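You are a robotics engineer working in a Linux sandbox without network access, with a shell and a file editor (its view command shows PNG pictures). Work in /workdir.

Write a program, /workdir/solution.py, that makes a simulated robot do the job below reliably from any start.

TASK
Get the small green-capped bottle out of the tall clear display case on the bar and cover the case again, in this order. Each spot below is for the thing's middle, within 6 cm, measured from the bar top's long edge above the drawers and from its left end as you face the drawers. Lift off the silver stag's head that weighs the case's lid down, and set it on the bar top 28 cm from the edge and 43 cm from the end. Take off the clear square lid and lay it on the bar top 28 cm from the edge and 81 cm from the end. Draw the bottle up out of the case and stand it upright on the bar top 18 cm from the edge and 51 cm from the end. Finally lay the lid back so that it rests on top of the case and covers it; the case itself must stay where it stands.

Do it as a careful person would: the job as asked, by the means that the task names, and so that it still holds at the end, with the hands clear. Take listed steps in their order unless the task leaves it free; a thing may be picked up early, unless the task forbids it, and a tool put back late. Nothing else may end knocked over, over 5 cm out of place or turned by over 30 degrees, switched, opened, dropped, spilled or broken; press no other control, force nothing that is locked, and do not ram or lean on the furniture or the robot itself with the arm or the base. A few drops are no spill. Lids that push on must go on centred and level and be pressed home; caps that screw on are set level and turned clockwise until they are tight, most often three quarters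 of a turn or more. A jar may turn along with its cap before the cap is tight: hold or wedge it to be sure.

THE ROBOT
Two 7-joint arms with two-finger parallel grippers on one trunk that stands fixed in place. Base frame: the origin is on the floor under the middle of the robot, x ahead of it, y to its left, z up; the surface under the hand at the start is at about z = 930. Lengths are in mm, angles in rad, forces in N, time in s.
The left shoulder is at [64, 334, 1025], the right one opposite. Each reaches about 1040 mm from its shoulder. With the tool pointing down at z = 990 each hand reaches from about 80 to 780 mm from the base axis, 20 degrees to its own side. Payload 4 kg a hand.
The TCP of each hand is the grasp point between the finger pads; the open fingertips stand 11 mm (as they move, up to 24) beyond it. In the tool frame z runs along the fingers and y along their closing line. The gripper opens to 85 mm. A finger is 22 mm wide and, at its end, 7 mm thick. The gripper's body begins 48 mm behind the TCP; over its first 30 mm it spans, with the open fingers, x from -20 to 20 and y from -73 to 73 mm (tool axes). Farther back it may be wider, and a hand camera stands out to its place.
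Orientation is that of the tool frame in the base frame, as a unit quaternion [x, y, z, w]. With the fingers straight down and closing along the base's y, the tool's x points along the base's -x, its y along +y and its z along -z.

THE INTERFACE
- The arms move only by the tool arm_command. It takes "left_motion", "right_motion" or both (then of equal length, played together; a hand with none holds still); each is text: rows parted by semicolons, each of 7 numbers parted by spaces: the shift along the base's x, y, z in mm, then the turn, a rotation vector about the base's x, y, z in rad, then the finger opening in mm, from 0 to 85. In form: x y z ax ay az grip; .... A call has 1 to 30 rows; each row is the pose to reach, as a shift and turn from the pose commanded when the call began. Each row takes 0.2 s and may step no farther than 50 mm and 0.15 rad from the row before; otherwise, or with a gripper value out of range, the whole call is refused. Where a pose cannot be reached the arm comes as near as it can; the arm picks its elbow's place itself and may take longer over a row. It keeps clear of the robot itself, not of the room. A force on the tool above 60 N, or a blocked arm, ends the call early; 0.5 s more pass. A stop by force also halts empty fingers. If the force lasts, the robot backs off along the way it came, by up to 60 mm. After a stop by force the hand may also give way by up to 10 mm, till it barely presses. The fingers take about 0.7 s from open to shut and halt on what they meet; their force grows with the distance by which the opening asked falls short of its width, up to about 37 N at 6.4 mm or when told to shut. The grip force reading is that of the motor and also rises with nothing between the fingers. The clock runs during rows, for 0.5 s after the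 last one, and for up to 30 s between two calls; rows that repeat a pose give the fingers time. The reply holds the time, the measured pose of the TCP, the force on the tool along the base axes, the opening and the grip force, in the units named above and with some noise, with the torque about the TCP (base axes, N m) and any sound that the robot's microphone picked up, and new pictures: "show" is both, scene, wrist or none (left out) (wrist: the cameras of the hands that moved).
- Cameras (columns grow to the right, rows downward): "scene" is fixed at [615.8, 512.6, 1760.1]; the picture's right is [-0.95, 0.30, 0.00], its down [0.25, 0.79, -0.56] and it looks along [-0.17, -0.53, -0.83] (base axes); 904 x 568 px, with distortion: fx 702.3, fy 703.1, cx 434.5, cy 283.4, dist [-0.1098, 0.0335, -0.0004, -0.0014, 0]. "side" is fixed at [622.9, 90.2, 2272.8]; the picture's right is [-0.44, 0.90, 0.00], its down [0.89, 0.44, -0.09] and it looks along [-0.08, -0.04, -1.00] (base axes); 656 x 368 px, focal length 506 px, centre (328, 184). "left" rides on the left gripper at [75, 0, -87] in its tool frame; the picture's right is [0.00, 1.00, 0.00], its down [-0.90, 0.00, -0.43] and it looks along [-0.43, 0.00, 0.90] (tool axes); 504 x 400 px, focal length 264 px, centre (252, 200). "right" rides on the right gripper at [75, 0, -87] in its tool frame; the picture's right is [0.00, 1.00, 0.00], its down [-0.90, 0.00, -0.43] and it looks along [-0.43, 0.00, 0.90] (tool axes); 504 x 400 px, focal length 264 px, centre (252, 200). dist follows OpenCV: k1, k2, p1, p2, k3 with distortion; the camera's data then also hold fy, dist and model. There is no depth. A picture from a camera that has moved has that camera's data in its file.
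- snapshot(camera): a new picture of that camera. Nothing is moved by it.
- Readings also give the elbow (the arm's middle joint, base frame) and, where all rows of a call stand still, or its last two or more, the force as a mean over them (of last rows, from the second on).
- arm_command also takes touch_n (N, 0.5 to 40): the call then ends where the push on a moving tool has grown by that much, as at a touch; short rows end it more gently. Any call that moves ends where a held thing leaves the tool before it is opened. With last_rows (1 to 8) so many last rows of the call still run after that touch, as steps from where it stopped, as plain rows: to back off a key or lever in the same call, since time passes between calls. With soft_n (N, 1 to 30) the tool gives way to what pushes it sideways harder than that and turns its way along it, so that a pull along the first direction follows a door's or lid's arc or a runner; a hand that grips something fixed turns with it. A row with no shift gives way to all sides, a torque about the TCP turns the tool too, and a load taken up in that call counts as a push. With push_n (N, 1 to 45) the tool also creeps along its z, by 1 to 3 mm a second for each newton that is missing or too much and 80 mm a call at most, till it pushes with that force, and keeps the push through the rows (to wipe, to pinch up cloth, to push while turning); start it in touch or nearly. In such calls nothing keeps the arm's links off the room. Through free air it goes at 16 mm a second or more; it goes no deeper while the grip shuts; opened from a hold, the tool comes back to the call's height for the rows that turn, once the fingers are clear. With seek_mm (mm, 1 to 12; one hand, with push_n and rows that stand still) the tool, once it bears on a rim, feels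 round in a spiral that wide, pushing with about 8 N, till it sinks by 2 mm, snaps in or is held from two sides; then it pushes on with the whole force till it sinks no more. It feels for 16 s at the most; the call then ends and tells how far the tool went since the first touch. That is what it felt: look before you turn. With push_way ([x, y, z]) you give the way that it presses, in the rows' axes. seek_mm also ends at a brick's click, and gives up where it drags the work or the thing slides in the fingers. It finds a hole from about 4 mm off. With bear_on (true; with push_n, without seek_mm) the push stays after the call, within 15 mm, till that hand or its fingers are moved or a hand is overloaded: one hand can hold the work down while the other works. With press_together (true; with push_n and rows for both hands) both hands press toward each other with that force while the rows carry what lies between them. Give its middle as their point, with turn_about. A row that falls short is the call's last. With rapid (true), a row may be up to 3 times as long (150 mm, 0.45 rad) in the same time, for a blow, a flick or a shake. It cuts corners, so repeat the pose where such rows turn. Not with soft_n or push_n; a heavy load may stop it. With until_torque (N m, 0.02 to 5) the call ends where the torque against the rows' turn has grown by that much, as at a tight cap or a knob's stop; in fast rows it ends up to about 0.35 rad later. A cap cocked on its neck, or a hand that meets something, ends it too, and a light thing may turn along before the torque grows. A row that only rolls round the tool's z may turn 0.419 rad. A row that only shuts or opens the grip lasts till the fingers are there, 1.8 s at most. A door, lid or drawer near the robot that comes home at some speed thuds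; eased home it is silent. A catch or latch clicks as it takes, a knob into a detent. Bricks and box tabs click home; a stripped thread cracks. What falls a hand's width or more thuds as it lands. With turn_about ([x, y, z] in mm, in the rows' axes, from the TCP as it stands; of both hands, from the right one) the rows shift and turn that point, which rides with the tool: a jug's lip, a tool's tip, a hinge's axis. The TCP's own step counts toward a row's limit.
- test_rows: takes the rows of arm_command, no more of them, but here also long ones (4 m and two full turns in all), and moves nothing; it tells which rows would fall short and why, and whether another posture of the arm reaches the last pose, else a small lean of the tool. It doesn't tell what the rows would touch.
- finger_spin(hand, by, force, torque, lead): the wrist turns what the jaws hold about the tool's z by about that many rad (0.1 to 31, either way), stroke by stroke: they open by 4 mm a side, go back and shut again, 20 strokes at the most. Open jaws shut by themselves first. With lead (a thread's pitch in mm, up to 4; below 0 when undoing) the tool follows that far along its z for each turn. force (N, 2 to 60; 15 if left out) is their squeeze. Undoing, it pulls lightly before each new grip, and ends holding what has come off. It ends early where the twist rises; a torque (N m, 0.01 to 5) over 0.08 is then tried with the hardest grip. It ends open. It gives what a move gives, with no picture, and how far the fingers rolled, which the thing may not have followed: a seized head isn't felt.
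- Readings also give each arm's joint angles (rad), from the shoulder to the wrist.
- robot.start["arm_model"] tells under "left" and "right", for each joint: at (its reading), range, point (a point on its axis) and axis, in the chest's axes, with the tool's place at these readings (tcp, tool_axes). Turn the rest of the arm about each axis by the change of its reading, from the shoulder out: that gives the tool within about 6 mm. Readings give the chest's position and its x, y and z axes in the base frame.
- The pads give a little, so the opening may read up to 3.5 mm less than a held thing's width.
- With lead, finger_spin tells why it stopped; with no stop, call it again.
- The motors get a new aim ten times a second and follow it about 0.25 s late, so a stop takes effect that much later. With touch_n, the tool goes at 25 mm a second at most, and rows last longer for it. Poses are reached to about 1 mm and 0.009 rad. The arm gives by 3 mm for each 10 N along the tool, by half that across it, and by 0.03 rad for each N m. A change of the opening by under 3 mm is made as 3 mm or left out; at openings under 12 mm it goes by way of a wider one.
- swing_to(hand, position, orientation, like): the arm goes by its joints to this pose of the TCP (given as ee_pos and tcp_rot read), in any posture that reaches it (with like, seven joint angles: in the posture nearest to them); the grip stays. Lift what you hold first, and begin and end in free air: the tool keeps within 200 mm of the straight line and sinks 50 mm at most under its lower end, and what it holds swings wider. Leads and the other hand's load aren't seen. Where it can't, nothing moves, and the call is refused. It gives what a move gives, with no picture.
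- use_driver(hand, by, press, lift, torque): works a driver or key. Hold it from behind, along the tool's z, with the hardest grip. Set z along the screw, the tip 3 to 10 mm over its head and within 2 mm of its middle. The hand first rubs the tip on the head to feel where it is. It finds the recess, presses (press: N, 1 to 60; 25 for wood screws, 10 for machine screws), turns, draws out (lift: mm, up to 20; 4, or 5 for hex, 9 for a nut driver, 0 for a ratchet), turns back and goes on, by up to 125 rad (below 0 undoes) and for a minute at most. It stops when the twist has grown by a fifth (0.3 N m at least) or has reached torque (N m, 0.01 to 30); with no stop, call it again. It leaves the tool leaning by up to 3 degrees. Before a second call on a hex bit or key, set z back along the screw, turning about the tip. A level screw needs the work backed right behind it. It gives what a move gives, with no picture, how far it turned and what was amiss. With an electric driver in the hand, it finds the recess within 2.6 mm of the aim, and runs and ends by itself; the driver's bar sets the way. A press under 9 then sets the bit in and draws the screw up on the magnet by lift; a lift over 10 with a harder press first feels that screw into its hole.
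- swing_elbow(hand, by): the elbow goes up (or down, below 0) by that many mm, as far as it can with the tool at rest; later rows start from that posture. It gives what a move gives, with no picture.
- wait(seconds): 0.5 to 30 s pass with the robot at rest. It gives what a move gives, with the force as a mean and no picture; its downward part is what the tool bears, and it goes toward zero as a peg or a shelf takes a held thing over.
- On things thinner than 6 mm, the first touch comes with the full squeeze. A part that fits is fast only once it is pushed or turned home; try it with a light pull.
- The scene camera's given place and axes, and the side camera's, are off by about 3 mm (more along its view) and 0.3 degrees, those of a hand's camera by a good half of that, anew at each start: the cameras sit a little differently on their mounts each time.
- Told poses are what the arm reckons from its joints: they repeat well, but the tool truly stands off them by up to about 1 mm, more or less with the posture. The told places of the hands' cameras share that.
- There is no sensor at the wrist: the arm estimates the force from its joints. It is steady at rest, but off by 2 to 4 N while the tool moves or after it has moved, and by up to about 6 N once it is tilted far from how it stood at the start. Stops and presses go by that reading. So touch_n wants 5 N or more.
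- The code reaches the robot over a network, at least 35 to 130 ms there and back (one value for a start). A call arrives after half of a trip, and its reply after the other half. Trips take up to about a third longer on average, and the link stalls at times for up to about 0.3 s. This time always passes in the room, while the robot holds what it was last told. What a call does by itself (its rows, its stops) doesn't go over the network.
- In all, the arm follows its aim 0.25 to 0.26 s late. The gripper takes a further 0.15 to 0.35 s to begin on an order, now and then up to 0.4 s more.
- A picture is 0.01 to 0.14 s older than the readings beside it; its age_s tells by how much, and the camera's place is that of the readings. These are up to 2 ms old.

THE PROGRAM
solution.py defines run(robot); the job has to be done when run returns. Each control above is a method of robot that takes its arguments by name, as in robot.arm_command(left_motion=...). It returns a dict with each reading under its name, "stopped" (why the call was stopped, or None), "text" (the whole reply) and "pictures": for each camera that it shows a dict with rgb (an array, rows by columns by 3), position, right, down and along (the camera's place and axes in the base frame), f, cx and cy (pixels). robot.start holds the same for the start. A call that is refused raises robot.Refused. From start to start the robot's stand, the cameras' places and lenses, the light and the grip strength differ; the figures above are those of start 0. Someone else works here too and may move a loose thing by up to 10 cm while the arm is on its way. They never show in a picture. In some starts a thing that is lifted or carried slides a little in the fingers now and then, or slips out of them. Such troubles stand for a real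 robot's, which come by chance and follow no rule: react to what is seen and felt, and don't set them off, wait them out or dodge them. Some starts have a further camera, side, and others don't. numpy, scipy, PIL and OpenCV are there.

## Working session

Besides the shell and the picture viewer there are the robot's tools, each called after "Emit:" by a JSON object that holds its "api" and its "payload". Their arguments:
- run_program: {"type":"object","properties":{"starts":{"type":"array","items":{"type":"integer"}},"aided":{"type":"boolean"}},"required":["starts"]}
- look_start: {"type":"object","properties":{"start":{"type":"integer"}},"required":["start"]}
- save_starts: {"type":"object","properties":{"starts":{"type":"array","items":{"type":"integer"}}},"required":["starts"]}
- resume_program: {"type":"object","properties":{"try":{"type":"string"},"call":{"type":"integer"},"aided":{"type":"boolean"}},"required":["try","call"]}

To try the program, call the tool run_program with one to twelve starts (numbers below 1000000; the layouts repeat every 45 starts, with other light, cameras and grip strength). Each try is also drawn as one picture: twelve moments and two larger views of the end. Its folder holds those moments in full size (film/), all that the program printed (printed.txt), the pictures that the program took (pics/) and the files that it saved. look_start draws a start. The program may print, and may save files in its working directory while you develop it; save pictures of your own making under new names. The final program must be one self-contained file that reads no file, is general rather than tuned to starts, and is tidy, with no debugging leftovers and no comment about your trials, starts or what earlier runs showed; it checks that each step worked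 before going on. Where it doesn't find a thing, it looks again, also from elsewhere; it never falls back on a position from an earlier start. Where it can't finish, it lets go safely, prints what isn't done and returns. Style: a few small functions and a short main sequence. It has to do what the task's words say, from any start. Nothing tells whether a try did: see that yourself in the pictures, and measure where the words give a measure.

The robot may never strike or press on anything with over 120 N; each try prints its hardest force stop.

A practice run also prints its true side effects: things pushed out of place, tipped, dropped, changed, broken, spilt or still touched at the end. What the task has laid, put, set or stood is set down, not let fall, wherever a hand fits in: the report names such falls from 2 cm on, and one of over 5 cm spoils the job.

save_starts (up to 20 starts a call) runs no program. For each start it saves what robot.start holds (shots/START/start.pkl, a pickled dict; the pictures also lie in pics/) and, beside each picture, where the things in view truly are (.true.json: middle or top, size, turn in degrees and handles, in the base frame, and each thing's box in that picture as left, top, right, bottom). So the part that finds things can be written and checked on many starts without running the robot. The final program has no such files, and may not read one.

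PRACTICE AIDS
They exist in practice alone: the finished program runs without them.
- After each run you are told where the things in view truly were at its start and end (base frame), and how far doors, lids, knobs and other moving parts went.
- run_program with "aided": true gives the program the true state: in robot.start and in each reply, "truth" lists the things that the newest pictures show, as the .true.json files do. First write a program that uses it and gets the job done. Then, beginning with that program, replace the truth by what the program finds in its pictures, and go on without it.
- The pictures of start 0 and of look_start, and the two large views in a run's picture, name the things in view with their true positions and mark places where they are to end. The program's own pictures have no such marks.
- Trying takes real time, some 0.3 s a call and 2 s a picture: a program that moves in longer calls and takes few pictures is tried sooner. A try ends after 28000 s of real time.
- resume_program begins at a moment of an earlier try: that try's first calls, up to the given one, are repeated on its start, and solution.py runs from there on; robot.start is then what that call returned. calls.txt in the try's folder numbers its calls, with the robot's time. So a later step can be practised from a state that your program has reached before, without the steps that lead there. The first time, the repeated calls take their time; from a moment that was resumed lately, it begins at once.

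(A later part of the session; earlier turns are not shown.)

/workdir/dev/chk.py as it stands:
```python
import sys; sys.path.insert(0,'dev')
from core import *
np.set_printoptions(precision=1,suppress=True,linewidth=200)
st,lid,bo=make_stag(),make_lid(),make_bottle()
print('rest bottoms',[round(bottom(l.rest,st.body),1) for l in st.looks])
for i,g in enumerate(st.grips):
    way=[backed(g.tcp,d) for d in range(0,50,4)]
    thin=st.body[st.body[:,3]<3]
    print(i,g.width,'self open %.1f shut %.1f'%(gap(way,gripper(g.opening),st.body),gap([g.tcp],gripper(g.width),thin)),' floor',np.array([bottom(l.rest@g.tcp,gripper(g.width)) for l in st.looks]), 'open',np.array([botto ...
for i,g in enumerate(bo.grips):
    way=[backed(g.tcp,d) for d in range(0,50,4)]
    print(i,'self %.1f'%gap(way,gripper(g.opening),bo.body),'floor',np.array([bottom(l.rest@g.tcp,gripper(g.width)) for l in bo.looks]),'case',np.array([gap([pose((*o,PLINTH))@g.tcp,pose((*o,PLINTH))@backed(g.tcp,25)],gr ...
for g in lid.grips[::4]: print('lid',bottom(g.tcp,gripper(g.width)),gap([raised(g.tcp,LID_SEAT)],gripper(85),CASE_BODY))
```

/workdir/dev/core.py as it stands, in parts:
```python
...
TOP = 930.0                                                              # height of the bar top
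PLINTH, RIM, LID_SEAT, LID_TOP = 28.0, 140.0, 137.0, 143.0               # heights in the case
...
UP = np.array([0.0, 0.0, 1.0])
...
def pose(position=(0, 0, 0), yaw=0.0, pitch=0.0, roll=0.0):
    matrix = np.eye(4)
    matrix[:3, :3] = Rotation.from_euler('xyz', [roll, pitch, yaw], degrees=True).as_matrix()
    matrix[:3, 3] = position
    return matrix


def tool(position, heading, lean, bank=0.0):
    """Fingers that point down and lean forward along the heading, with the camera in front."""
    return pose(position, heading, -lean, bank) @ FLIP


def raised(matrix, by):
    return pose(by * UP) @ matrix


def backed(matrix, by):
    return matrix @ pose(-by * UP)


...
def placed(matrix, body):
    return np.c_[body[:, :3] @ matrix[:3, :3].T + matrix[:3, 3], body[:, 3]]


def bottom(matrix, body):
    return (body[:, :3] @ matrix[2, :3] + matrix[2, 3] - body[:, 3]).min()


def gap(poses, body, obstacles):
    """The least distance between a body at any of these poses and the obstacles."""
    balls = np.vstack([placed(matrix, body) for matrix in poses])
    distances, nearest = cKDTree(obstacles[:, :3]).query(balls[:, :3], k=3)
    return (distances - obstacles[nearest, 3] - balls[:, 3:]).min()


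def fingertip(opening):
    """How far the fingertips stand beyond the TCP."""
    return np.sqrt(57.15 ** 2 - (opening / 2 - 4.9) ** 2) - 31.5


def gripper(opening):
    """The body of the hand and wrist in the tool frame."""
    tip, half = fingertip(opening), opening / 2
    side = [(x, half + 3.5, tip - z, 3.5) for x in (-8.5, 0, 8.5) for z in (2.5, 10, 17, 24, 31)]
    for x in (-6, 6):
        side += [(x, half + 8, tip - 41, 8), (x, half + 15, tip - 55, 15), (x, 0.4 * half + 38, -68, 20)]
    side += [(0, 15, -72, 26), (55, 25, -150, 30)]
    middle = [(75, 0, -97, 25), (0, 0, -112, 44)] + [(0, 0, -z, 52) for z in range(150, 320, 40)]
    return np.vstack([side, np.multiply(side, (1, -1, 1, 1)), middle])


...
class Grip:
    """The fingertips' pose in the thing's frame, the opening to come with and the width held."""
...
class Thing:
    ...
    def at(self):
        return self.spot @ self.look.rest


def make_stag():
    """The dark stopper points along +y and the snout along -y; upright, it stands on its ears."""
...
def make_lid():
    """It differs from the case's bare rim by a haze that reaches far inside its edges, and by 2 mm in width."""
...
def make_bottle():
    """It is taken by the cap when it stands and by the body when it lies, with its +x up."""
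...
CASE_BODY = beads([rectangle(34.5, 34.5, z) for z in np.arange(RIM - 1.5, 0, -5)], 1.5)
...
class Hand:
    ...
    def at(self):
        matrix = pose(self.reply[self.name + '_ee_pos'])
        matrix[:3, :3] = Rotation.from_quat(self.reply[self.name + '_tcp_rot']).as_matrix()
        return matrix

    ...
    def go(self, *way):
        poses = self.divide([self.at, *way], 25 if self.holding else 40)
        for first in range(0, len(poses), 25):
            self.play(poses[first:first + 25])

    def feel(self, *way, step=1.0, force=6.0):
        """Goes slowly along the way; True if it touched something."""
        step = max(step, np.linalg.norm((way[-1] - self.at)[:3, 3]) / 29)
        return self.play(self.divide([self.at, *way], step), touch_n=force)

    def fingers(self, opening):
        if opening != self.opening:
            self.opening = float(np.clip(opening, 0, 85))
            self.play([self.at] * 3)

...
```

```bash
cd /workdir; grep -v "test:\|match n\| pic " runs/028_start28/log.txt | cut -c1-190 | sed -n '/plan stag/,$p' | sed -n 1,42p; echo ...; grep -v "test:\|match n" runs/028_start28/log.txt | cut -c1-190 | tail -22
```

```text
  34.0 plan stag's head
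  34.0   -> left grip 0 [ 543.7   -1.  1090.5    0.1   45.     0. ] to [543.6 182.8 947.5   0.1  45.    0. ] goal tilt 0
  34.0 hover stag's head
  42.0    l [ 508.    -2.1 1129.1] f [-0.9 -0.6  1.6] w 85.2 gf 0.0  | [ 552.   -1. 1099.] y0 t1
  42.0   notice stag's head False [ 552.5   -0.  1073. ] y0.1 look 0 | true [ 552.   -1. 1099.] y0 t1
  42.0 !! hover stag's head Mishap('it is not where it was')
  46.3    l [ 472.7   -2.1 1164.4] f [ 0.6 -0.6 -0.8] w 85.2 gf 0.0  | [ 552.   -1. 1099.] y0 t1
  46.3 find stag's head
  51.5    l [ 552.6   69.9 1169. ] f [-1.   0.9  0.4] w 85.2 gf 0.1  
  51.5   notice stag's head True [ 552.4   -0.1 1073. ] y0.1 look 0 | true [ 552.   -1. 1099.] y0 t1
  51.5 plan stag's head
  51.5   -> left grip 0 [ 543.6   -1.1 1090.5    0.1   45.     0. ] to [543.6 182.8 947.5   0.1  45.    0. ] goal tilt 0
  51.5 hover stag's head
  59.9    l [ 508.2   -1.  1128.5] f [ 0.5 -0.3  0.1] w 85.2 gf 0.1  | [ 552.   -1. 1099.] y0 t1
  59.9 pick stag's head
  60.7    l [ 508.2   -0.8 1132.7] f [-0.8 -0.6 -0.8] w 85.2 gf 0.0  | [ 552.   -1. 1099.] y0 t1
  63.8    l [ 543.7   -1.  1097.1] f [-1.   0.5  0.3] w 85.2 gf 0.1  | [ 552.   -1. 1099.] y0 t1
  69.0    l [ 543.3   -1.7 1074.5] f [ 0.6 -0.2  1.3] w 85.2 gf 0.0  | [ 552.   -1. 1099.] y0 t1
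  70.7    l [ 543.4   -1.2 1074.9] f [0.3 1.2 0.2] w 74.0 gf 17.1  | [ 552.   -2. 1099.] y0 t1
  72.1    l [ 543.5   -0.9 1074.7] f [0.4 1.1 0.1] w 74.0 gf 30.6  | [ 552.   -2. 1099.] y0 t1
  73.7    l [ 544.3   -1.7 1074.9] f [ 1.6  1.4 -0.1] w 84.8 gf 0.1  | [ 553.   -2. 1099.] y0 t1
  73.7 !! pick stag's head Mishap('the fingers did not get hold of it')
  74.7    l [ 507.5   -1.6 1110.7] f [-0.5  0.   0.5] w 84.8 gf 0.0  | [ 553.   -2. 1099.] y0 t1
  74.7 find stag's head
  80.0    l [ 553.4   70.  1168.3] f [-0.9  0.7  2. ] w 84.8 gf 0.1  
  80.0   notice stag's head True [ 552.5   -1.8 1073. ] y0.1 look 0 | true [ 553.   -2. 1099.] y0 t1
  80.0 plan stag's head
  80.0   -> left grip 1 [ 548.2   -2.8 1093.3    0.1   20.     0. ] to [548.2 182.8 950.3   0.1  20.    0. ] goal tilt 0
  80.0 hover stag's head
  87.5    l [ 530.4   -2.9 1141.3] f [ 1.  -0.7  2.1] w 84.8 gf 0.1  | [ 553.   -2. 1099.] y0 t1
  87.5 pick stag's head
  88.3    l [ 530.9   -3.7 1143.5] f [ 0.1 -0.2  0.1] w 84.8 gf 0.1  | [ 553.   -2. 1099.] y0 t1
  91.3    l [ 548.7   -1.6 1097.6] f [1.4 1.  1.3] w 84.8 gf 0.1  | [ 553.   -2. 1099.] y0 t1
  96.2    l [ 548.4   -2.3 1081.9] f [-0.5 -0.6  2.9] w 84.8 gf 0.0 stopped in row 21 (left hand): the force on the tool changed | [ 553.   -2. 1099.] y0 t1
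  97.0    l [ 548.1   -2.5 1088. ] f [ 0.8 -0.4  0.6] w 84.8 gf 0.0  | [ 553.   -2. 1099.] y0 t1
  98.8    l [ 548.2   -2.4 1088.1] f [ 1.  -0.7  0.3] w 74.0 gf 16.5  | [ 553.   -2. 1099.] y0 t1
 100.3    l [ 548.1   -2.3 1088.1] f [ 1.  -0.9  0. ] w 74.0 gf 30.8  | [ 553.   -2. 1099.] y0 t1
 101.9    l [ 548.1   -2.3 1088.1] f [ 1.3 -1.2 -0.1] w 84.8 gf 0.0  | [ 553.   -2. 1099.] y0 t1
 101.9 !! pick stag's head Mishap('the fingers did not get hold of it')
 103.0    l [ 531.1   -2.6 1135.6] f [-0.6 -1.   0.8] w 84.8 gf 0.0  | [ 553.   -2. 1099.] y0 t1
 103.0 find stag's head
 107.5    l [ 552.8   68.7 1168.3] f [-1.   0.1  2.1] w 84.8 gf 0.1  
...
 316.5    r [ 550.2   -3.5 1101.6] f [ 1.5 -0.7  0.6] w 74.0 gf 27.6  | [ 550.   -3. 1085.] y0 t0
 316.5    pic 29 call 197
 316.5    align None case [551.1  -2.8] y-0.7 | true [ 550.   -2. 1000.] y-1 t0 lid [ 550.   -3. 1085.] y0 t0 corner [269.9 612.2]
 321.5    r [ 549.4   -3.1 1086.8] f [ 0.8 -1.3 -0.4] w 74.0 gf 28.1 stopped in row 19 (right hand): the force on the tool change | [ 549.   -3. 1070.] y0 t0
 323.1    r [ 549.5   -2.9 1086.9] f [ 0.8 -1.4 -0.9] w 84.8 gf 0.1  | [ 550.   -2. 1070.] y0 t0
 324.3    r [ 528.    -3.4 1132.3] f [ 0.8  0.3 -0.6] w 84.8 gf 0.0  | [ 550.   -2. 1070.] y0 t0
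 324.3 find lid
 325.7    r [ 520.6   -2.4 1162. ] f [ 1.6 -0.5  1.8] w 84.8 gf 0.0  
 325.7    pic 30 call 203
 325.7   notice lid True [ 551.    -3.3 1067. ] y-0.8 look 0 | true [ 550.   -2. 1070.] y0 t0
 325.7 covered
 325.7    covered True case [551.3  -2.8] y-0.1 | true [ 550.   -2. 1000.] y-1 t0 lid [ 550.   -2. 1070.] y0 t0 corner [269.9 612.2]
 325.7 find stag's head
 329.0    r [ 400.4 -340.5 1190. ] f [-1.2 -0.4  0.3] w 84.8 gf 0.0  
 331.9    l [ 522.2  184.9 1052.4] f [ 0.5 -0.6  1.2] w 85.2 gf 0.0  
 331.9    pic 31 call 208
 331.9   notice stag's head True [552.4 180.7 930. ] y-1.9 look 0 | true [552. 144. 957.] y-1 t2
 331.9 find bottle
 335.5    l [ 424.2  105.6 1115.9] f [0.3 1.5 1.4] w 85.2 gf 0.1  
 335.5    pic 32 call 211
 335.5   notice bottle True [453.6 104.4 930. ] y50.3 look 0 | true [453. 104. 976.] y-111 t0
 338.6    l [ 399.9  340.2 1189.5] f [ 0.8 -0.1 -0.3] w 85.2 gf 0.0  
```

```bash
cd /workdir && grep -v "test:\| pic " runs/028_start22/log.txt | cut -c1-190 | sed -n '/DEV DROP/,$p' | sed -n 1,42p
```

```text
 186.5 !! place bottle Mishap('DEV DROP at row 7')
 187.5    l [ 511.3   14.4 1241. ] f [ 4.6 -0.3 -3.4] w 24.8 gf 0.0  | [ 594.  -57. 1004.] y-25 t0
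 187.5 find bottle
 190.7    l [ 571.3  -54.5 1144.3] f [ 3.2  0.3 -2.3] w 24.8 gf 0.1  
 192.4    l [ 571.5  -55.  1143.8] f [ 2.9  0.8 -3.4] w 85.2 gf 0.0  
 192.4      match n48 r30 z930 rest z0 -> 0.97 [602.3 -53.4] y-1.8 (0.0s)
 192.4      match n96 r40 z930 rest z20 -> 0.53 [567.4 -12.8] y116.0 (0.0s)
 192.4      match n24 r35 z958 rest z0 -> 1.00 [595.8 -59.8] y-1.8 (0.0s)
 192.4   notice bottle True [595.8 -59.8 958. ] y-1.8 look 0 | true [ 594.  -57. 1004.] y-25 t0
 192.4 plan bottle
 192.4   -> left grip 0 [ 591.1  -59.6 1067.5   -1.8   25.     0. ] to [ 499.9   49.1 1039.5   -1.8   25.     0. ] goal tilt 0
 192.4 hover bottle
 195.0    l [ 571.5  -55.  1143.8] f [ 2.9  0.8 -3.4] w 32.5 gf 0.0  | [ 594.  -57. 1004.] y-25 t0
 197.0    l [ 573.2  -55.9 1114. ] f [ 3.7  2.  -2.9] w 32.5 gf 0.1  | [ 594.  -57. 1004.] y-25 t0
 197.0      match n48 r30 z930 rest z0 -> 0.86 [601.2 -54.6] y-0.4 (0.0s)
 197.0      match n24 r35 z958 rest z0 -> 1.00 [595.5 -60. ] y-0.4 (0.0s)
 197.0   notice bottle True [595.5 -60.  958. ] y-0.4 look 0 | true [ 594.  -57. 1004.] y-25 t0
 197.0 pick bottle
 197.9    l [ 572.7  -57.3 1112.5] f [ 1.9  0.7 -2.3] w 32.5 gf 0.0  | [ 594.  -57. 1004.] y-25 t0
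 200.6    l [ 582.8  -60.5 1087.4] f [ 1.9  1.2 -2. ] w 32.5 gf 0.1 stopped in row 11 (left hand): the force on the tool changed | [ 594.  -58. 1005.] y-24 t0
 200.6 !! pick bottle Mishap('the fingers did not get hold of it')
 201.8    l [ 560.8  -59.6 1131.1] f [ 4.1  0.9 -3.5] w 32.5 gf 0.1  | [ 594.  -58. 1004.] y-24 t0
 201.8 find bottle
 203.1    l [ 572.5  -54.5 1144.2] f [ 1.6  1.2 -2.6] w 32.5 gf 0.1  
 205.0    l [ 572.4  -54.5 1144.2] f [ 1.6  1.3 -2.6] w 85.2 gf 0.1  
 205.0      match n48 r30 z930 rest z0 -> 0.97 [602.6 -54. ] y-0.4 (0.0s)
 205.0      match n96 r40 z930 rest z20 -> 0.52 [567.8 -14.1] y115.4 (0.0s)
 205.0      match n24 r35 z958 rest z0 -> 1.00 [596.3 -60.7] y-0.4 (0.0s)
 205.0   notice bottle True [596.3 -60.7 958. ] y-0.4 look 0 | true [ 594.  -58. 1004.] y-24 t0
 205.0 plan bottle
 205.0   -> left grip 4 [ 591.5  -60.6 1067.5   -0.4   25.    -0. ] to [ 499.9   49.  1039.5   -0.4   25.    -0. ] goal tilt 0
 205.0 hover bottle
 211.1    l [ 572.3  -54.6 1142.9] f [ 1.9  1.  -2.2] w 27.9 gf 0.0  | [ 594.  -58. 1004.] y-24 t0
 212.4    l [ 573.3  -56.5 1113. ] f [ 0.9 -0.4 -2. ] w 27.9 gf 0.0  | [ 594.  -58. 1004.] y-24 t0
 212.4      match n48 r30 z930 rest z0 -> 0.88 [601.5 -54.6] y-0.4 (0.0s)
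 212.4      match n24 r35 z958 rest z0 -> 1.00 [596.  -60.6] y-0.4 (0.0s)
 212.4   notice bottle True [596.  -60.6 958. ] y-0.4 look 0 | true [ 594.  -58. 1004.] y-24 t0
 212.4 pick bottle
 213.4    l [ 573.1  -57.6 1113. ] f [ 1.3  0.3 -2. ] w 27.9 gf 0.0  | [ 594.  -58. 1004.] y-24 t0
 216.2    l [ 583.8  -61.5 1087.3] f [ 3.8  1.3 -2.3] w 27.9 gf 0.1 stopped in row 11 (left hand): the force on the tool changed | [ 596.  -59. 1005.] y-24 t0
 216.2 !! pick bottle Mishap('the fingers did not get hold of it')
 217.2    l [ 560.8  -60.3 1131.4] f [ 3.6  0.  -3.3] w 27.9 gf 0.1  | [ 596.  -59. 1004.] y-24 t0
```

```bash
cd /workdir && grep -n "" runs/028_start22/calls.txt | sed -n 128,150p | cut -c1-120; grep -n " pic " runs/028_start22/log.txt | sed -n 18,26p; python - <<'EOF'
import pickle,cv2,numpy as np
D=pickle.load(open('/workdir/runs/028_start22/data.pkl','rb'))
for i,e in enumerate(D):
    if 'hover bottle' in e['label']: print(i,e['truth']['clear display case']['centre'],e['truth']['clear display case']['yaw'],e['truth']['green-capped bottle']['centre'])
i=[i for i,e in enumerate(D) if 'hover bottle' in e['label']][1]
im=D[i]['pic']['rgb'][100:400,100:404,::-1]
cv2.imwrite('/workdir/v/a.png',cv2.resize(im,None,fx=3,fy=3,interpolation=cv2.INTER_CUBIC))
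EOF
```

```text
128:128 205.0 s arm_command
129:129 205.1 s snapshot
130:130 205.3 s test_rows
131:131 205.6 s test_rows
132:132 205.9 s test_rows
133:133 206.1 s test_rows
134:134 206.4 s test_rows
135:135 206.6 s test_rows
136:136 206.9 s test_rows
137:137 207.3 s test_rows
138:138 207.7 s test_rows
139:139 207.8 s test_rows
140:140 207.9 s test_rows
141:141 208.2 s test_rows
142:142 211.1 s arm_command
143:143 212.4 s arm_command
144:144 212.5 s snapshot
145:145 213.4 s arm_command
146:146 216.2 s arm_command
147:147 217.2 s arm_command
148:148 217.3 s test_rows
149:149 218.5 s arm_command
150:150 220.4 s arm_command
186: 205.0    pic 17 call 129
205: 212.4    pic 18 call 144
217: 220.4    pic 19 call 151
244: 229.3    pic 20 call 176
256: 237.3    pic 21 call 183
283: 245.9    pic 22 call 208
295: 253.6    pic 23 call 215
322: 262.3    pic 24 call 240
334: 270.1    pic 25 call 247
14 [600.0, -52.0, 1000.0] 0.0 [600.0, -52.0, 1004.0]
16 [601.0, -51.0, 1000.0] -1.0 [594.0, -57.0, 1004.0]
18 [602.0, -52.0, 1000.0] -1.0 [594.0, -58.0, 1004.0]
20 [603.0, -53.0, 1000.0] 0.0 [596.0, -59.0, 1004.0]
22 [603.0, -53.0, 1000.0] 0.0 [596.0, -59.0, 1004.0]
24 [604.0, -53.0, 1000.0] 0.0 [596.0, -59.0, 1004.0]
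26 [604.0, -54.0, 1000.0] 1.0 [596.0, -60.0, 1004.0]
28 [604.0, -54.0, 1000.0] 1.0 [596.0, -60.0, 1004.0]
30 [604.0, -54.0, 1000.0] 1.0 [596.0, -60.0, 1004.0]
32 [604.0, -55.0, 1000.0] 1.0 [597.0, -61.0, 1004.0]
```

View /workdir/v/a.png

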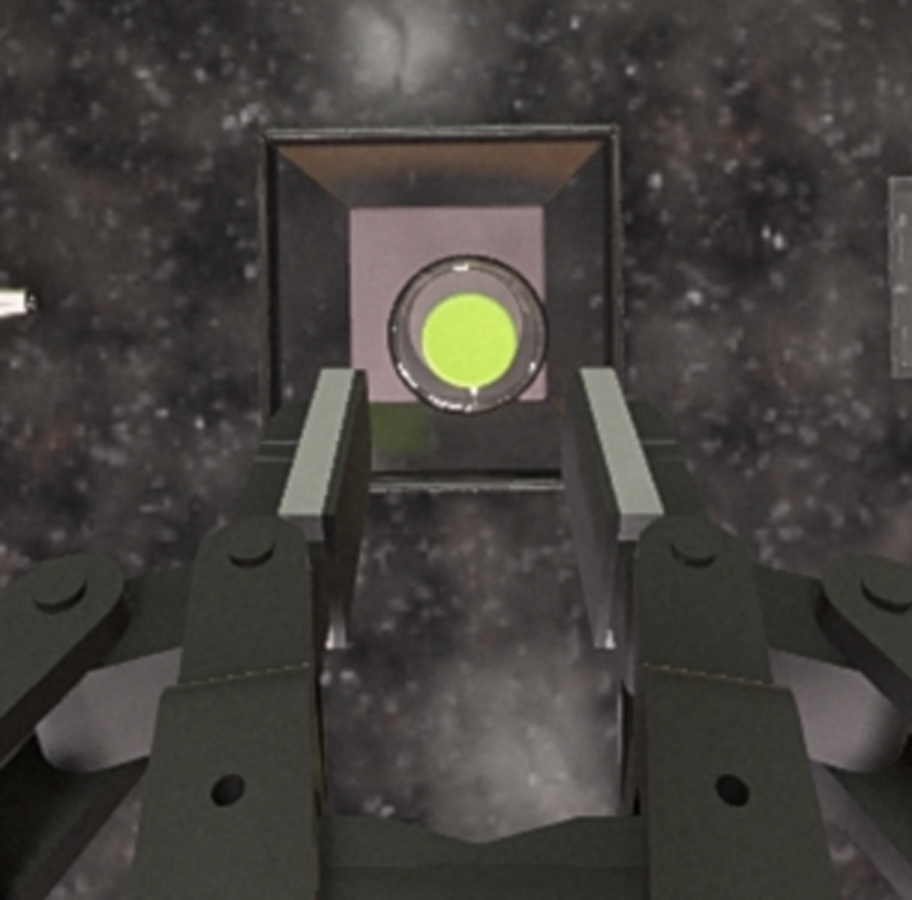

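```bash
cd /workdir && grep -n "find lid" -A4 runs/028_start28/log.txt | cut -c1-120 | sed -n 11,24p; cat > dev/probe.py <<'EOF'

def run(robot):
    np.set_printoptions(precision=1,suppress=True,linewidth=200)
    h=Hand(robot,'left'); h.opening=float(round(h.width))
    h.go(raised(h.at,1200-h.at[2,3]))
    def case():
        r=robot.snapshot(camera='left'); t=[t for t in r['truth'] if t['name']=='clear display case'][0]; return np.array(t['centre']),t['yaw']
    h.go(tool((520,0,1200),0,25)); c,yaw=case(); print(c,yaw)
    h.fingers(28)
    for side in (1,-1):
        for off in (3,5,6,7,8,9,10,11,13):
            tip=tool((c[0]+6,c[1]+side*off,TOP+RIM+10),0,25); a=backed(tip,fingertip(28))
            h.go(raised(a,10),a)
            t=h.feel(raised(a,-45),step=2,force=6)
            p=(h.at@pose(fingertip(28)*UP))[:3,3]
            h.go(raised(a,10)); c2,yaw=case()
            print(side*off,t,'tip',p-[c[0],c[1],TOP+RIM],'case moved',(c2-c)[:2],yaw); c=c2
EOF
cat dev/core.py dev/probe.py > solution.py
```

```text
131- 171.7   notice lid True [ 554.6 -196.6  930. ] y-0.4 look 0 | true [ 554. -195.  933.] y0 t0
--
223: 269.1 find lid
224- 272.4    l [ 400.3  340.3 1189.8] f [ 1.7 -0.4  0.4] w 85.2 gf 0.0  
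225- 275.5    r [ 525.5 -196.4 1025. ] f [ 0.1 -0.4  0.5] w 84.8 gf 0.0  
226- 275.5    pic 23 call 164
227- 275.5      match n96 r40 z930 rest z0 -> 0.92 [ 554.6 -196.2] y-0.1 (0.1s)
--
249: 290.6 find lid
250- 293.1    r [ 521.3   -0.1 1161.6] f [ 0.4 -1.   0.5] w 64.0 gf 0.1  
251- 294.8    r [ 521.3   -0.3 1161.6] f [ 0.3 -1.   0.5] w 84.8 gf 0.0  
252- 294.8    pic 25 call 180
253- 294.8      match n48 r30 z930 rest z0 -> 0.85 [551.2  -2.4] y-0.1 (0.0s)
--
```

Emit:
{"api": "resume_program", "payload": {"try": "028_start28", "call": 164, "aided": true}}

```text
start 28: the program ran to its end; ended at 385 s after 76 calls; force stops 0; side effects: none; picture: runs/029_start28/film.png
truly, at the start (base frame, mm): stag head pourer middle [552.0, -1.0, 1099.0], turned 0.0 degrees; bar top top [647.0, 0.0, 930.0], turned -90.0 degrees; display case lid middle [550.0, 0.0, 1070.0], turned 0.0 degrees; clear display case middle [550.0, 0.0, 1000.0], turned 0.0 degrees
truly, at the end (base frame, mm): stag head pourer middle [553.0, 183.0, 956.0], turned -2.0 degrees; bar top top [647.0, 0.0, 930.0], turned -90.0 degrees; display case lid middle [554.0, -195.0, 933.0], turned 0.0 degrees; green-capped bottle middle [453.0, 104.0, 976.0], turned -111.0 degrees; clear display case middle [548.0, -6.0, 1000.0], turned 0.0 degrees; green bottle cap middle [453.0, 104.0, 1023.0], turned -111.0 degrees; ice cube middle [811.0, 53.0, 1020.0], turned -155.0 degrees; ice cube middle [831.0, 62.0, 1035.0], turned -52.0 degrees; ice cube middle [840.0, 43.0, 1019.0], turned -63.0 degrees; mixing glass middle [831.0, 63.0, 1005.0], turned -90.0 degrees; julep strainer middle [879.0, -195.0, 941.0], turned -94.0 degrees; hip flask cap middle [772.0, -443.0,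 1022.0], turned -102.0 degrees; round hip flask middle [772.0, -443.0, 977.0], turned -102.0 degrees; bar spoon middle [868.0, -136.0, 938.0], turned 174.0 degrees; gift box lid middle [842.0, -402.0, 1053.0], turned to -0.0 degrees (shut 0.0, open 170.0); cream gift box middle [844.0, -404.0, 991.0], turned -49.0 degrees
truly, parts that move: gift box lid turns from 0 (shut) to 170 (open) degrees: -0 at the start, -0 to -0 on the way, -0 at the end
[ 550.   -2. 1000.] -1.0
3 False tip [  5.8   3.2 -33.5] case moved [0. 0.] -1.0
5 False tip [  6.2   4.6 -32.8] case moved [0. 0.] -1.0
6 False tip [  6.4   5.6 -32.7] case moved [0. 1.] -2.0
7 True tip [ 5.9  7.2 -4.5] case moved [0. 0.] -2.0
8 True tip [ 6.3  8.2 -4. ] case moved [0. 0.] -2.0
9 True tip [ 5.1  8.9 -4. ] case moved [0. 0.] -2.0
10 True tip [ 6.6 10.4 -3.4] case moved [0. 0.] -2.0
11 True tip [ 6.1 10.6 -3.6] case moved [0. 0.] -2.0
13 True tip [ 6.3 12.5 -3.1] case moved [0. 1.] -2.0
-3 True tip [  6.2  -3.1 -33.3] case moved [0. 0.] -2.0
-5 False tip [  6.   -4.7 -33. ] case moved [-1. -1.] -1.0
-6 False tip [  5.9  -5.6 -32.9] case moved [-1. -3.] 1.0
-7 True tip [ 6.2 -7.6 -4. ] case moved [0. 0.] 1.0
-8 True tip [ 5.8 -8.7 -3.6] case moved [0. 0.] 1.0
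-9 True tip [  6.3 -10.   -3.4] case moved [0. 0.] 1.0
-10 True tip [  5.8 -10.2  -3.4] case moved [0. 0.] 1.0
-11 True tip [  6.6 -11.   -3.1] case moved [0. 0.] 1.0
-13 True tip [  6.5 -12.4  -3.2] case moved [ 0. -2.] 0.0
```

```bash
cd /workdir && python - <<'EOF'
p='dev/core.py'; s=open(p).read()
a='''    for x in (-6, 6):
        side += ['''
b='''    side += [(x, half + 9.5, tip - z, 3.5) for x in (-3, 3) for z in (10, 17, 24, 31)]
    for x in (-6, 6):
        side += ['''
assert s.count(a)==1
open(p,'w').write(s.replace(a,b))
EOF
python dev/chk.py | sed -n 1,21p | cut -c1-120
cat > dev/room.py <<'EOF'
import sys; sys.path.insert(0,'/workdir/dev')
from core import *
np.set_printoptions(precision=1,suppress=True,linewidth=200)
st,lid=make_stag(),make_lid()
obs=np.vstack([CASE_BODY,placed(pose(LID_SEAT*UP),lid.body)])
for g in st.grips[:6]:
    t=pose(LID_TOP*UP)@g.tcp; t=raised(t,max(0,LID_TOP-bottom(t,gripper(g.width))))
    print('stag on lid room %.1f'%gap([t,backed(t,25)],gripper(g.opening),obs))
def wall(poses,body):
    B=np.vstack([placed(m,body) for m in poses]); m=np.abs(B[:,:2]).max(1)
    d=np.where(B[:,2]<RIM,33-m,np.hypot(np.maximum(np.abs(m-34.5)-1.5,0),B[:,2]-RIM))
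    return (d-B[:,3]).min()
import itertools
for fam in ([(6,25)],[(6,25),(-2,25)],[(9,25),(-3,35)],[(6,25),(-3,35)],[(6,25),(-3,35),(10,20)]):
  for sides in (range(-90,91,45),range(-90,91,30),np.arange(-90,91,22.5)):
    R=np.zeros((7,7)); H=R.copy(); E=R.copy()
    offs=(13,9,5,0,-5,-9,-13)
    for i,ox in enumerate(offs):
        for j,oy in enumerate(offs):
            c=[]
            for (a,l),sd in itertools.product(fam,sides):
                t=pose((ox,oy,PLINTH))@Grip(pose(yaw=sd)@tool((a,0,86.5),0,l),30,21).tcp
                P=[t,backed(t,12),backed(t,25)]
                c.append((wall(P,gripper(30)),sd,gap([t,backed(t,25)],gripper(30),CASE_BODY)))
            R[i,j],H[i,j],E[i,j]=max(c)
    print(fam,len(sides),'min %.1f mean %.1f'%(R.min(),R.mean()))
    if len(sides)!=7 and len(fam)==2 and fam[1][1]==35 and fam[0][0]==6: print(np.c_[R[:,:4],H[:,:4],E[:,:4]])
EOF
python dev/room.py
```

```text
rest bottoms [np.float64(1.0), np.float64(1.5), np.float64(1.5), np.float64(1.3), np.float64(1.3), np.float64(1.5), np.f
0 16 self open 7.1 shut 7.0  floor [  -0.1   14.4   14.4 -166.6 -166.6   38.7 -364.3 -164.2] open [   0.2    9.7    9.7 
1 12.5 self open 7.9 shut 6.1  floor [   1.2 -115.6 -115.6   23.2   23.2 -364.3   37.7 -165.6] open [   1.5 -115.6 -115.
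2 16 self open 6.4 shut 5.8  floor [   2.    14.4   14.4 -116.8 -116.8    5.7 -336.1 -244. ] open [   2.4    9.7    9.7 
3 12.5 self open 5.5 shut 4.5  floor [   3.3  -63.5  -63.5   21.6   21.6 -336.1    4.7 -245.3] open [  3.8 -63.5 -63.5  
4 16 self open 2.5 shut 3.3  floor [   3.8   13.7   13.7  -73.6  -73.6  -26.  -296.4 -291.3] open [  4.4   9.    9.  -73
5 12.5 self open 1.8 shut 3.9  floor [   5.1  -37.6  -37.6   20.4   20.4 -296.4  -27.  -292.6] open [  5.7 -40.2 -40.2  
6 16 self open 1.8 shut 1.3  floor [ -23.  -147.4   26.1 -326.9    7.4    1.8 -223.4 -105.4] open [ -25.2 -147.4   26.6 
7 12.5 self open 1.4 shut 1.7  floor [ -21.  -307.3    6.6 -123.4   31.9 -223.4    0.9 -106.8] open [ -23.9 -307.3    6.
8 16 self open 1.8 shut 1.3  floor [ -23.    26.1 -147.4    7.4 -326.9    1.8 -223.4 -105.4] open [ -25.2   26.6 -147.4 
9 12.5 self open 1.4 shut 1.7  floor [ -21.     6.6 -307.3   31.9 -123.4 -223.4    0.9 -106.8] open [ -23.9    6.9 -307.
10 16 self open 1.8 shut 1.3  floor [ -23.  -147.4   26.1 -326.9  -20.6   33.4 -223.4 -105.4] open [ -25.2 -147.4   26.6
11 12.5 self open 1.4 shut 1.7  floor [ -21.  -307.3   -3.  -123.4   31.9 -223.4   33.  -106.8] open [ -23.9 -307.3   -3
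12 16 self open 1.8 shut 1.3  floor [ -23.    26.1 -147.4  -20.6 -326.9   33.4 -223.4 -105.4] open [ -25.2   26.6 -147.4
13 12.5 self open 1.4 shut 1.7  floor [ -21.    -3.  -307.3   31.9 -123.4 -223.4   33.  -106.8] open [ -23.9   -3.  -307
14 16 self open 2.9 shut 4.6  floor [-236.8  -22.4  -22.4 -229.  -229.    44.2 -223.8   38.3] open [-236.8  -22.4  -22.4
15 12.5 self open 8.8 shut 10.2  floor [-235.5 -221.4 -221.4    9.3    9.3 -223.7   43.3   37. ] open [-235.5 -221.4 -22
16 69 self open 7.5 shut 7.5  floor [  -2.6   -5.  -147.5   -4.2 -160.7  -96.9  -95.5 -233.7] open [   1.6   -3.7 -147.5
17 69 self open 7.5 shut 7.5  floor [  -2.6 -147.5   -5.  -160.7   -4.2  -96.9  -95.5 -233.7] open [   1.6 -147.5   -3.7
18 69 self open 8.9 shut 8.9  floor [  -0.1   -7.   -28.1   -5.8  -50.5 -122.5 -121.1 -308.6] open [  5.4  -7.1 -28.1  -
19 69 self open 8.9 shut 8.9  floor [  -0.1  -28.1   -7.   -50.5   -5.8 -122.5 -121.1 -308.6] open [  5.4 -28.1  -7.1 -5
stag on lid room 0.5
stag on lid room 1.7
stag on lid room 2.5
stag on lid room 3.8
stag on lid room 4.5
stag on lid room 5.8
[(6, 25)] 5 min -7.2 mean -0.1
[(6, 25)] 7 min -6.8 mean -0.1
[(6, 25)] 9 min -7.2 mean -0.0
[(6, 25), (-2, 25)] 5 min -7.2 mean 1.0
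[(6, 25), (-2, 25)] 7 min -6.8 mean 1.2
[(6, 25), (-2, 25)] 9 min -7.2 mean 1.4
[(9, 25), (-3, 35)] 5 min -5.1 mean 0.5
[(9, 25), (-3, 35)] 7 min -6.8 mean 0.4
[(9, 25), (-3, 35)] 9 min -5.1 mean 0.7
[(6, 25), (-3, 35)] 5 min -7.2 mean 0.4
[[ 0.9 -1.9  0.   4.1 45.  45.   0.   0.   1.6 -1.1  0.1  4.5]
 [-1.9 -1.3  0.   5.  45.  45.   0.   0.  -1.1 -0.2  0.1  5. ]
 [ 0.   0.   2.7  5.  90.  90.  45.   0.   0.1  0.1  3.3  5. ]
 [ 4.1  5.   5.   5.  90.  90.  90.   0.   4.5  5.   5.   5.1]
 [ 0.   0.   0.5  5.  90.  90.  45.   0.   0.1  0.1  1.   5. ]
 [-4.  -3.3  0.   3.9 90.  45.   0.   0.  -3.7 -1.6  0.1  4.7]
 [-7.2 -4.   0.   1.1 45.   0.   0.   0.  -2.9 -3.8  0.   1.6]]
[(6, 25), (-3, 35)] 7 min -6.8 mean 0.5
[(6, 25), (-3, 35)] 9 min -7.2 mean 0.6
[[ 0.9  0.4  0.   4.1 45.  22.5  0.   0.   1.6  0.6  0.1  4.5]
 [ 0.4 -1.3  0.2  5.  67.5 45.  22.5  0.   0.6 -0.2  0.6  5. ]
 [ 0.   0.2  2.7  5.  90.  67.5 45.   0.   0.1  0.6  3.3  5. ]
 [ 4.1  5.   5.   5.  90.  90.  90.   0.   4.5  5.   5.   5.1]
 [ 0.   0.   0.5  5.  90.  90.  45.   0.   0.1  0.1  1.   5. ]
 [-4.  -3.3  0.   3.9 90.  45.   0.   0.  -3.7 -1.6  0.1  4.7]
 [-7.2 -4.   0.   1.1 45.   0.   0.   0.  -2.9 -3.8  0.   1.6]]
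[(6, 25), (-3, 35), (10, 20)] 5 min -2.3 mean 1.3
[(6, 25), (-3, 35), (10, 20)] 7 min -5.3 mean 1.1
[(6, 25), (-3, 35), (10, 20)] 9 min -2.3 mean 1.6
```

```bash
cd /workdir && cat > dev/room.py <<'EOF'
import sys; sys.path.insert(0,'/workdir/dev')
from core import *
import itertools
np.set_printoptions(precision=1,suppress=True,linewidth=200)
bo=make_bottle()
def wall(poses,body):
    B=np.vstack([placed(m,body) for m in poses]); m=np.abs(B[:,:2]).max(1)
    d=np.where(B[:,2]<RIM,33-m,np.hypot(np.maximum(np.abs(m-34.5)-1.5,0),B[:,2]-RIM))
    return (d-B[:,3]).min()
for fam,sides in itertools.product(([(6,25),(-4,25),(9,10)],[(6,25),(-4,15),(9,10)],[(6,25),(-4,20),(10,15)]),(range(-90,91,45),np.arange(-90,91,22.5))):
    R=np.zeros((7,7)); H=R.copy(); E=R.copy()
    offs=(13,9,5,0,-5,-9,-13)
    for i,ox in enumerate(offs):
        for j,oy in enumerate(offs[:4]):
            c=[]
            for k,((a,l),sd,op) in enumerate(itertools.product(fam,sides,(30,26))):
                at=pose((ox,oy,PLINTH)); t=at@Grip(pose(yaw=sd)@tool((a,0,86.5),0,l),op,21).tcp
                P=[t,backed(t,12),backed(t,25)]
                c.append((min(4.5,gap([t,backed(t,25)],gripper(op),np.vstack([CASE_BODY,placed(at,bo.body)]))),-k,min(wall(P,gripper(op)),(op-21)/2),sd,l))
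            _,_,R[i,j],H[i,j],E[i,j]=max(c)
    print(fam,len(sides),'min %.1f mean %.1f'%(R[:,:4].min(),R[:,:4].mean()))
    if fam[1]==(-4,20): print(np.c_[R[:,:4],H[:,:4],E[:,:4]])
EOF
python dev/room.py
```

```text
[(6, 25), (-4, 25), (9, 10)] 5 min 1.9 mean 3.3
[(6, 25), (-4, 25), (9, 10)] 9 min 1.9 mean 3.5
[(6, 25), (-4, 15), (9, 10)] 5 min 1.9 mean 3.5
[(6, 25), (-4, 15), (9, 10)] 9 min 1.9 mean 3.6
[(6, 25), (-4, 20), (10, 15)] 5 min 0.8 mean 3.3
[[  2.5   2.5   2.5   4.1  45.   45.   45.    0.   20.   20.   20.   25. ]
 [  2.5   4.5   4.5   4.5  45.   45.   45.    0.   20.   20.   20.   25. ]
 [  2.5   4.5   4.5   4.5  45.   45.   45.    0.   20.   20.   20.   25. ]
 [  4.1   3.9   4.5   4.5  90.  -90.  -90.  -90.   25.   25.   25.   25. ]
 [  2.    3.2   4.5   4.5  90.  -45.  -45.    0.   25.   15.   15.   25. ]
 [  0.8   2.5   3.2   3.9 -45.  -45.  -45.    0.   15.   15.   15.   25. ]
 [  0.8   0.8   2.    4.5 -45.  -45.    0.    0.   15.   15.   15.   15. ]]
[(6, 25), (-4, 20), (10, 15)] 9 min 0.8 mean 3.5
[[  2.5   2.5   3.7   4.1  45.   45.   22.5   0.   20.   20.   20.   25. ]
 [  2.5   4.5   4.5   4.5  45.   45.   45.    0.   20.   20.   20.   25. ]
 [  3.7   4.5   4.5   4.5  67.5  45.   45.    0.   20.   20.   20.   25. ]
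 [  4.1   3.9   4.5   4.5  90.  -90.  -90.  -90.   25.   25.   25.   25. ]
 [  2.5   3.2   4.5   4.5 -67.5 -45.  -45.    0.   15.   15.   15.   25. ]
 [  0.8   2.5   3.2   3.9 -45.  -45.  -45.    0.   15.   15.   15.   25. ]
 [  0.8   0.8   2.5   4.5 -45.  -45.  -22.5   0.   15.   15.   15.   15. ]]
```

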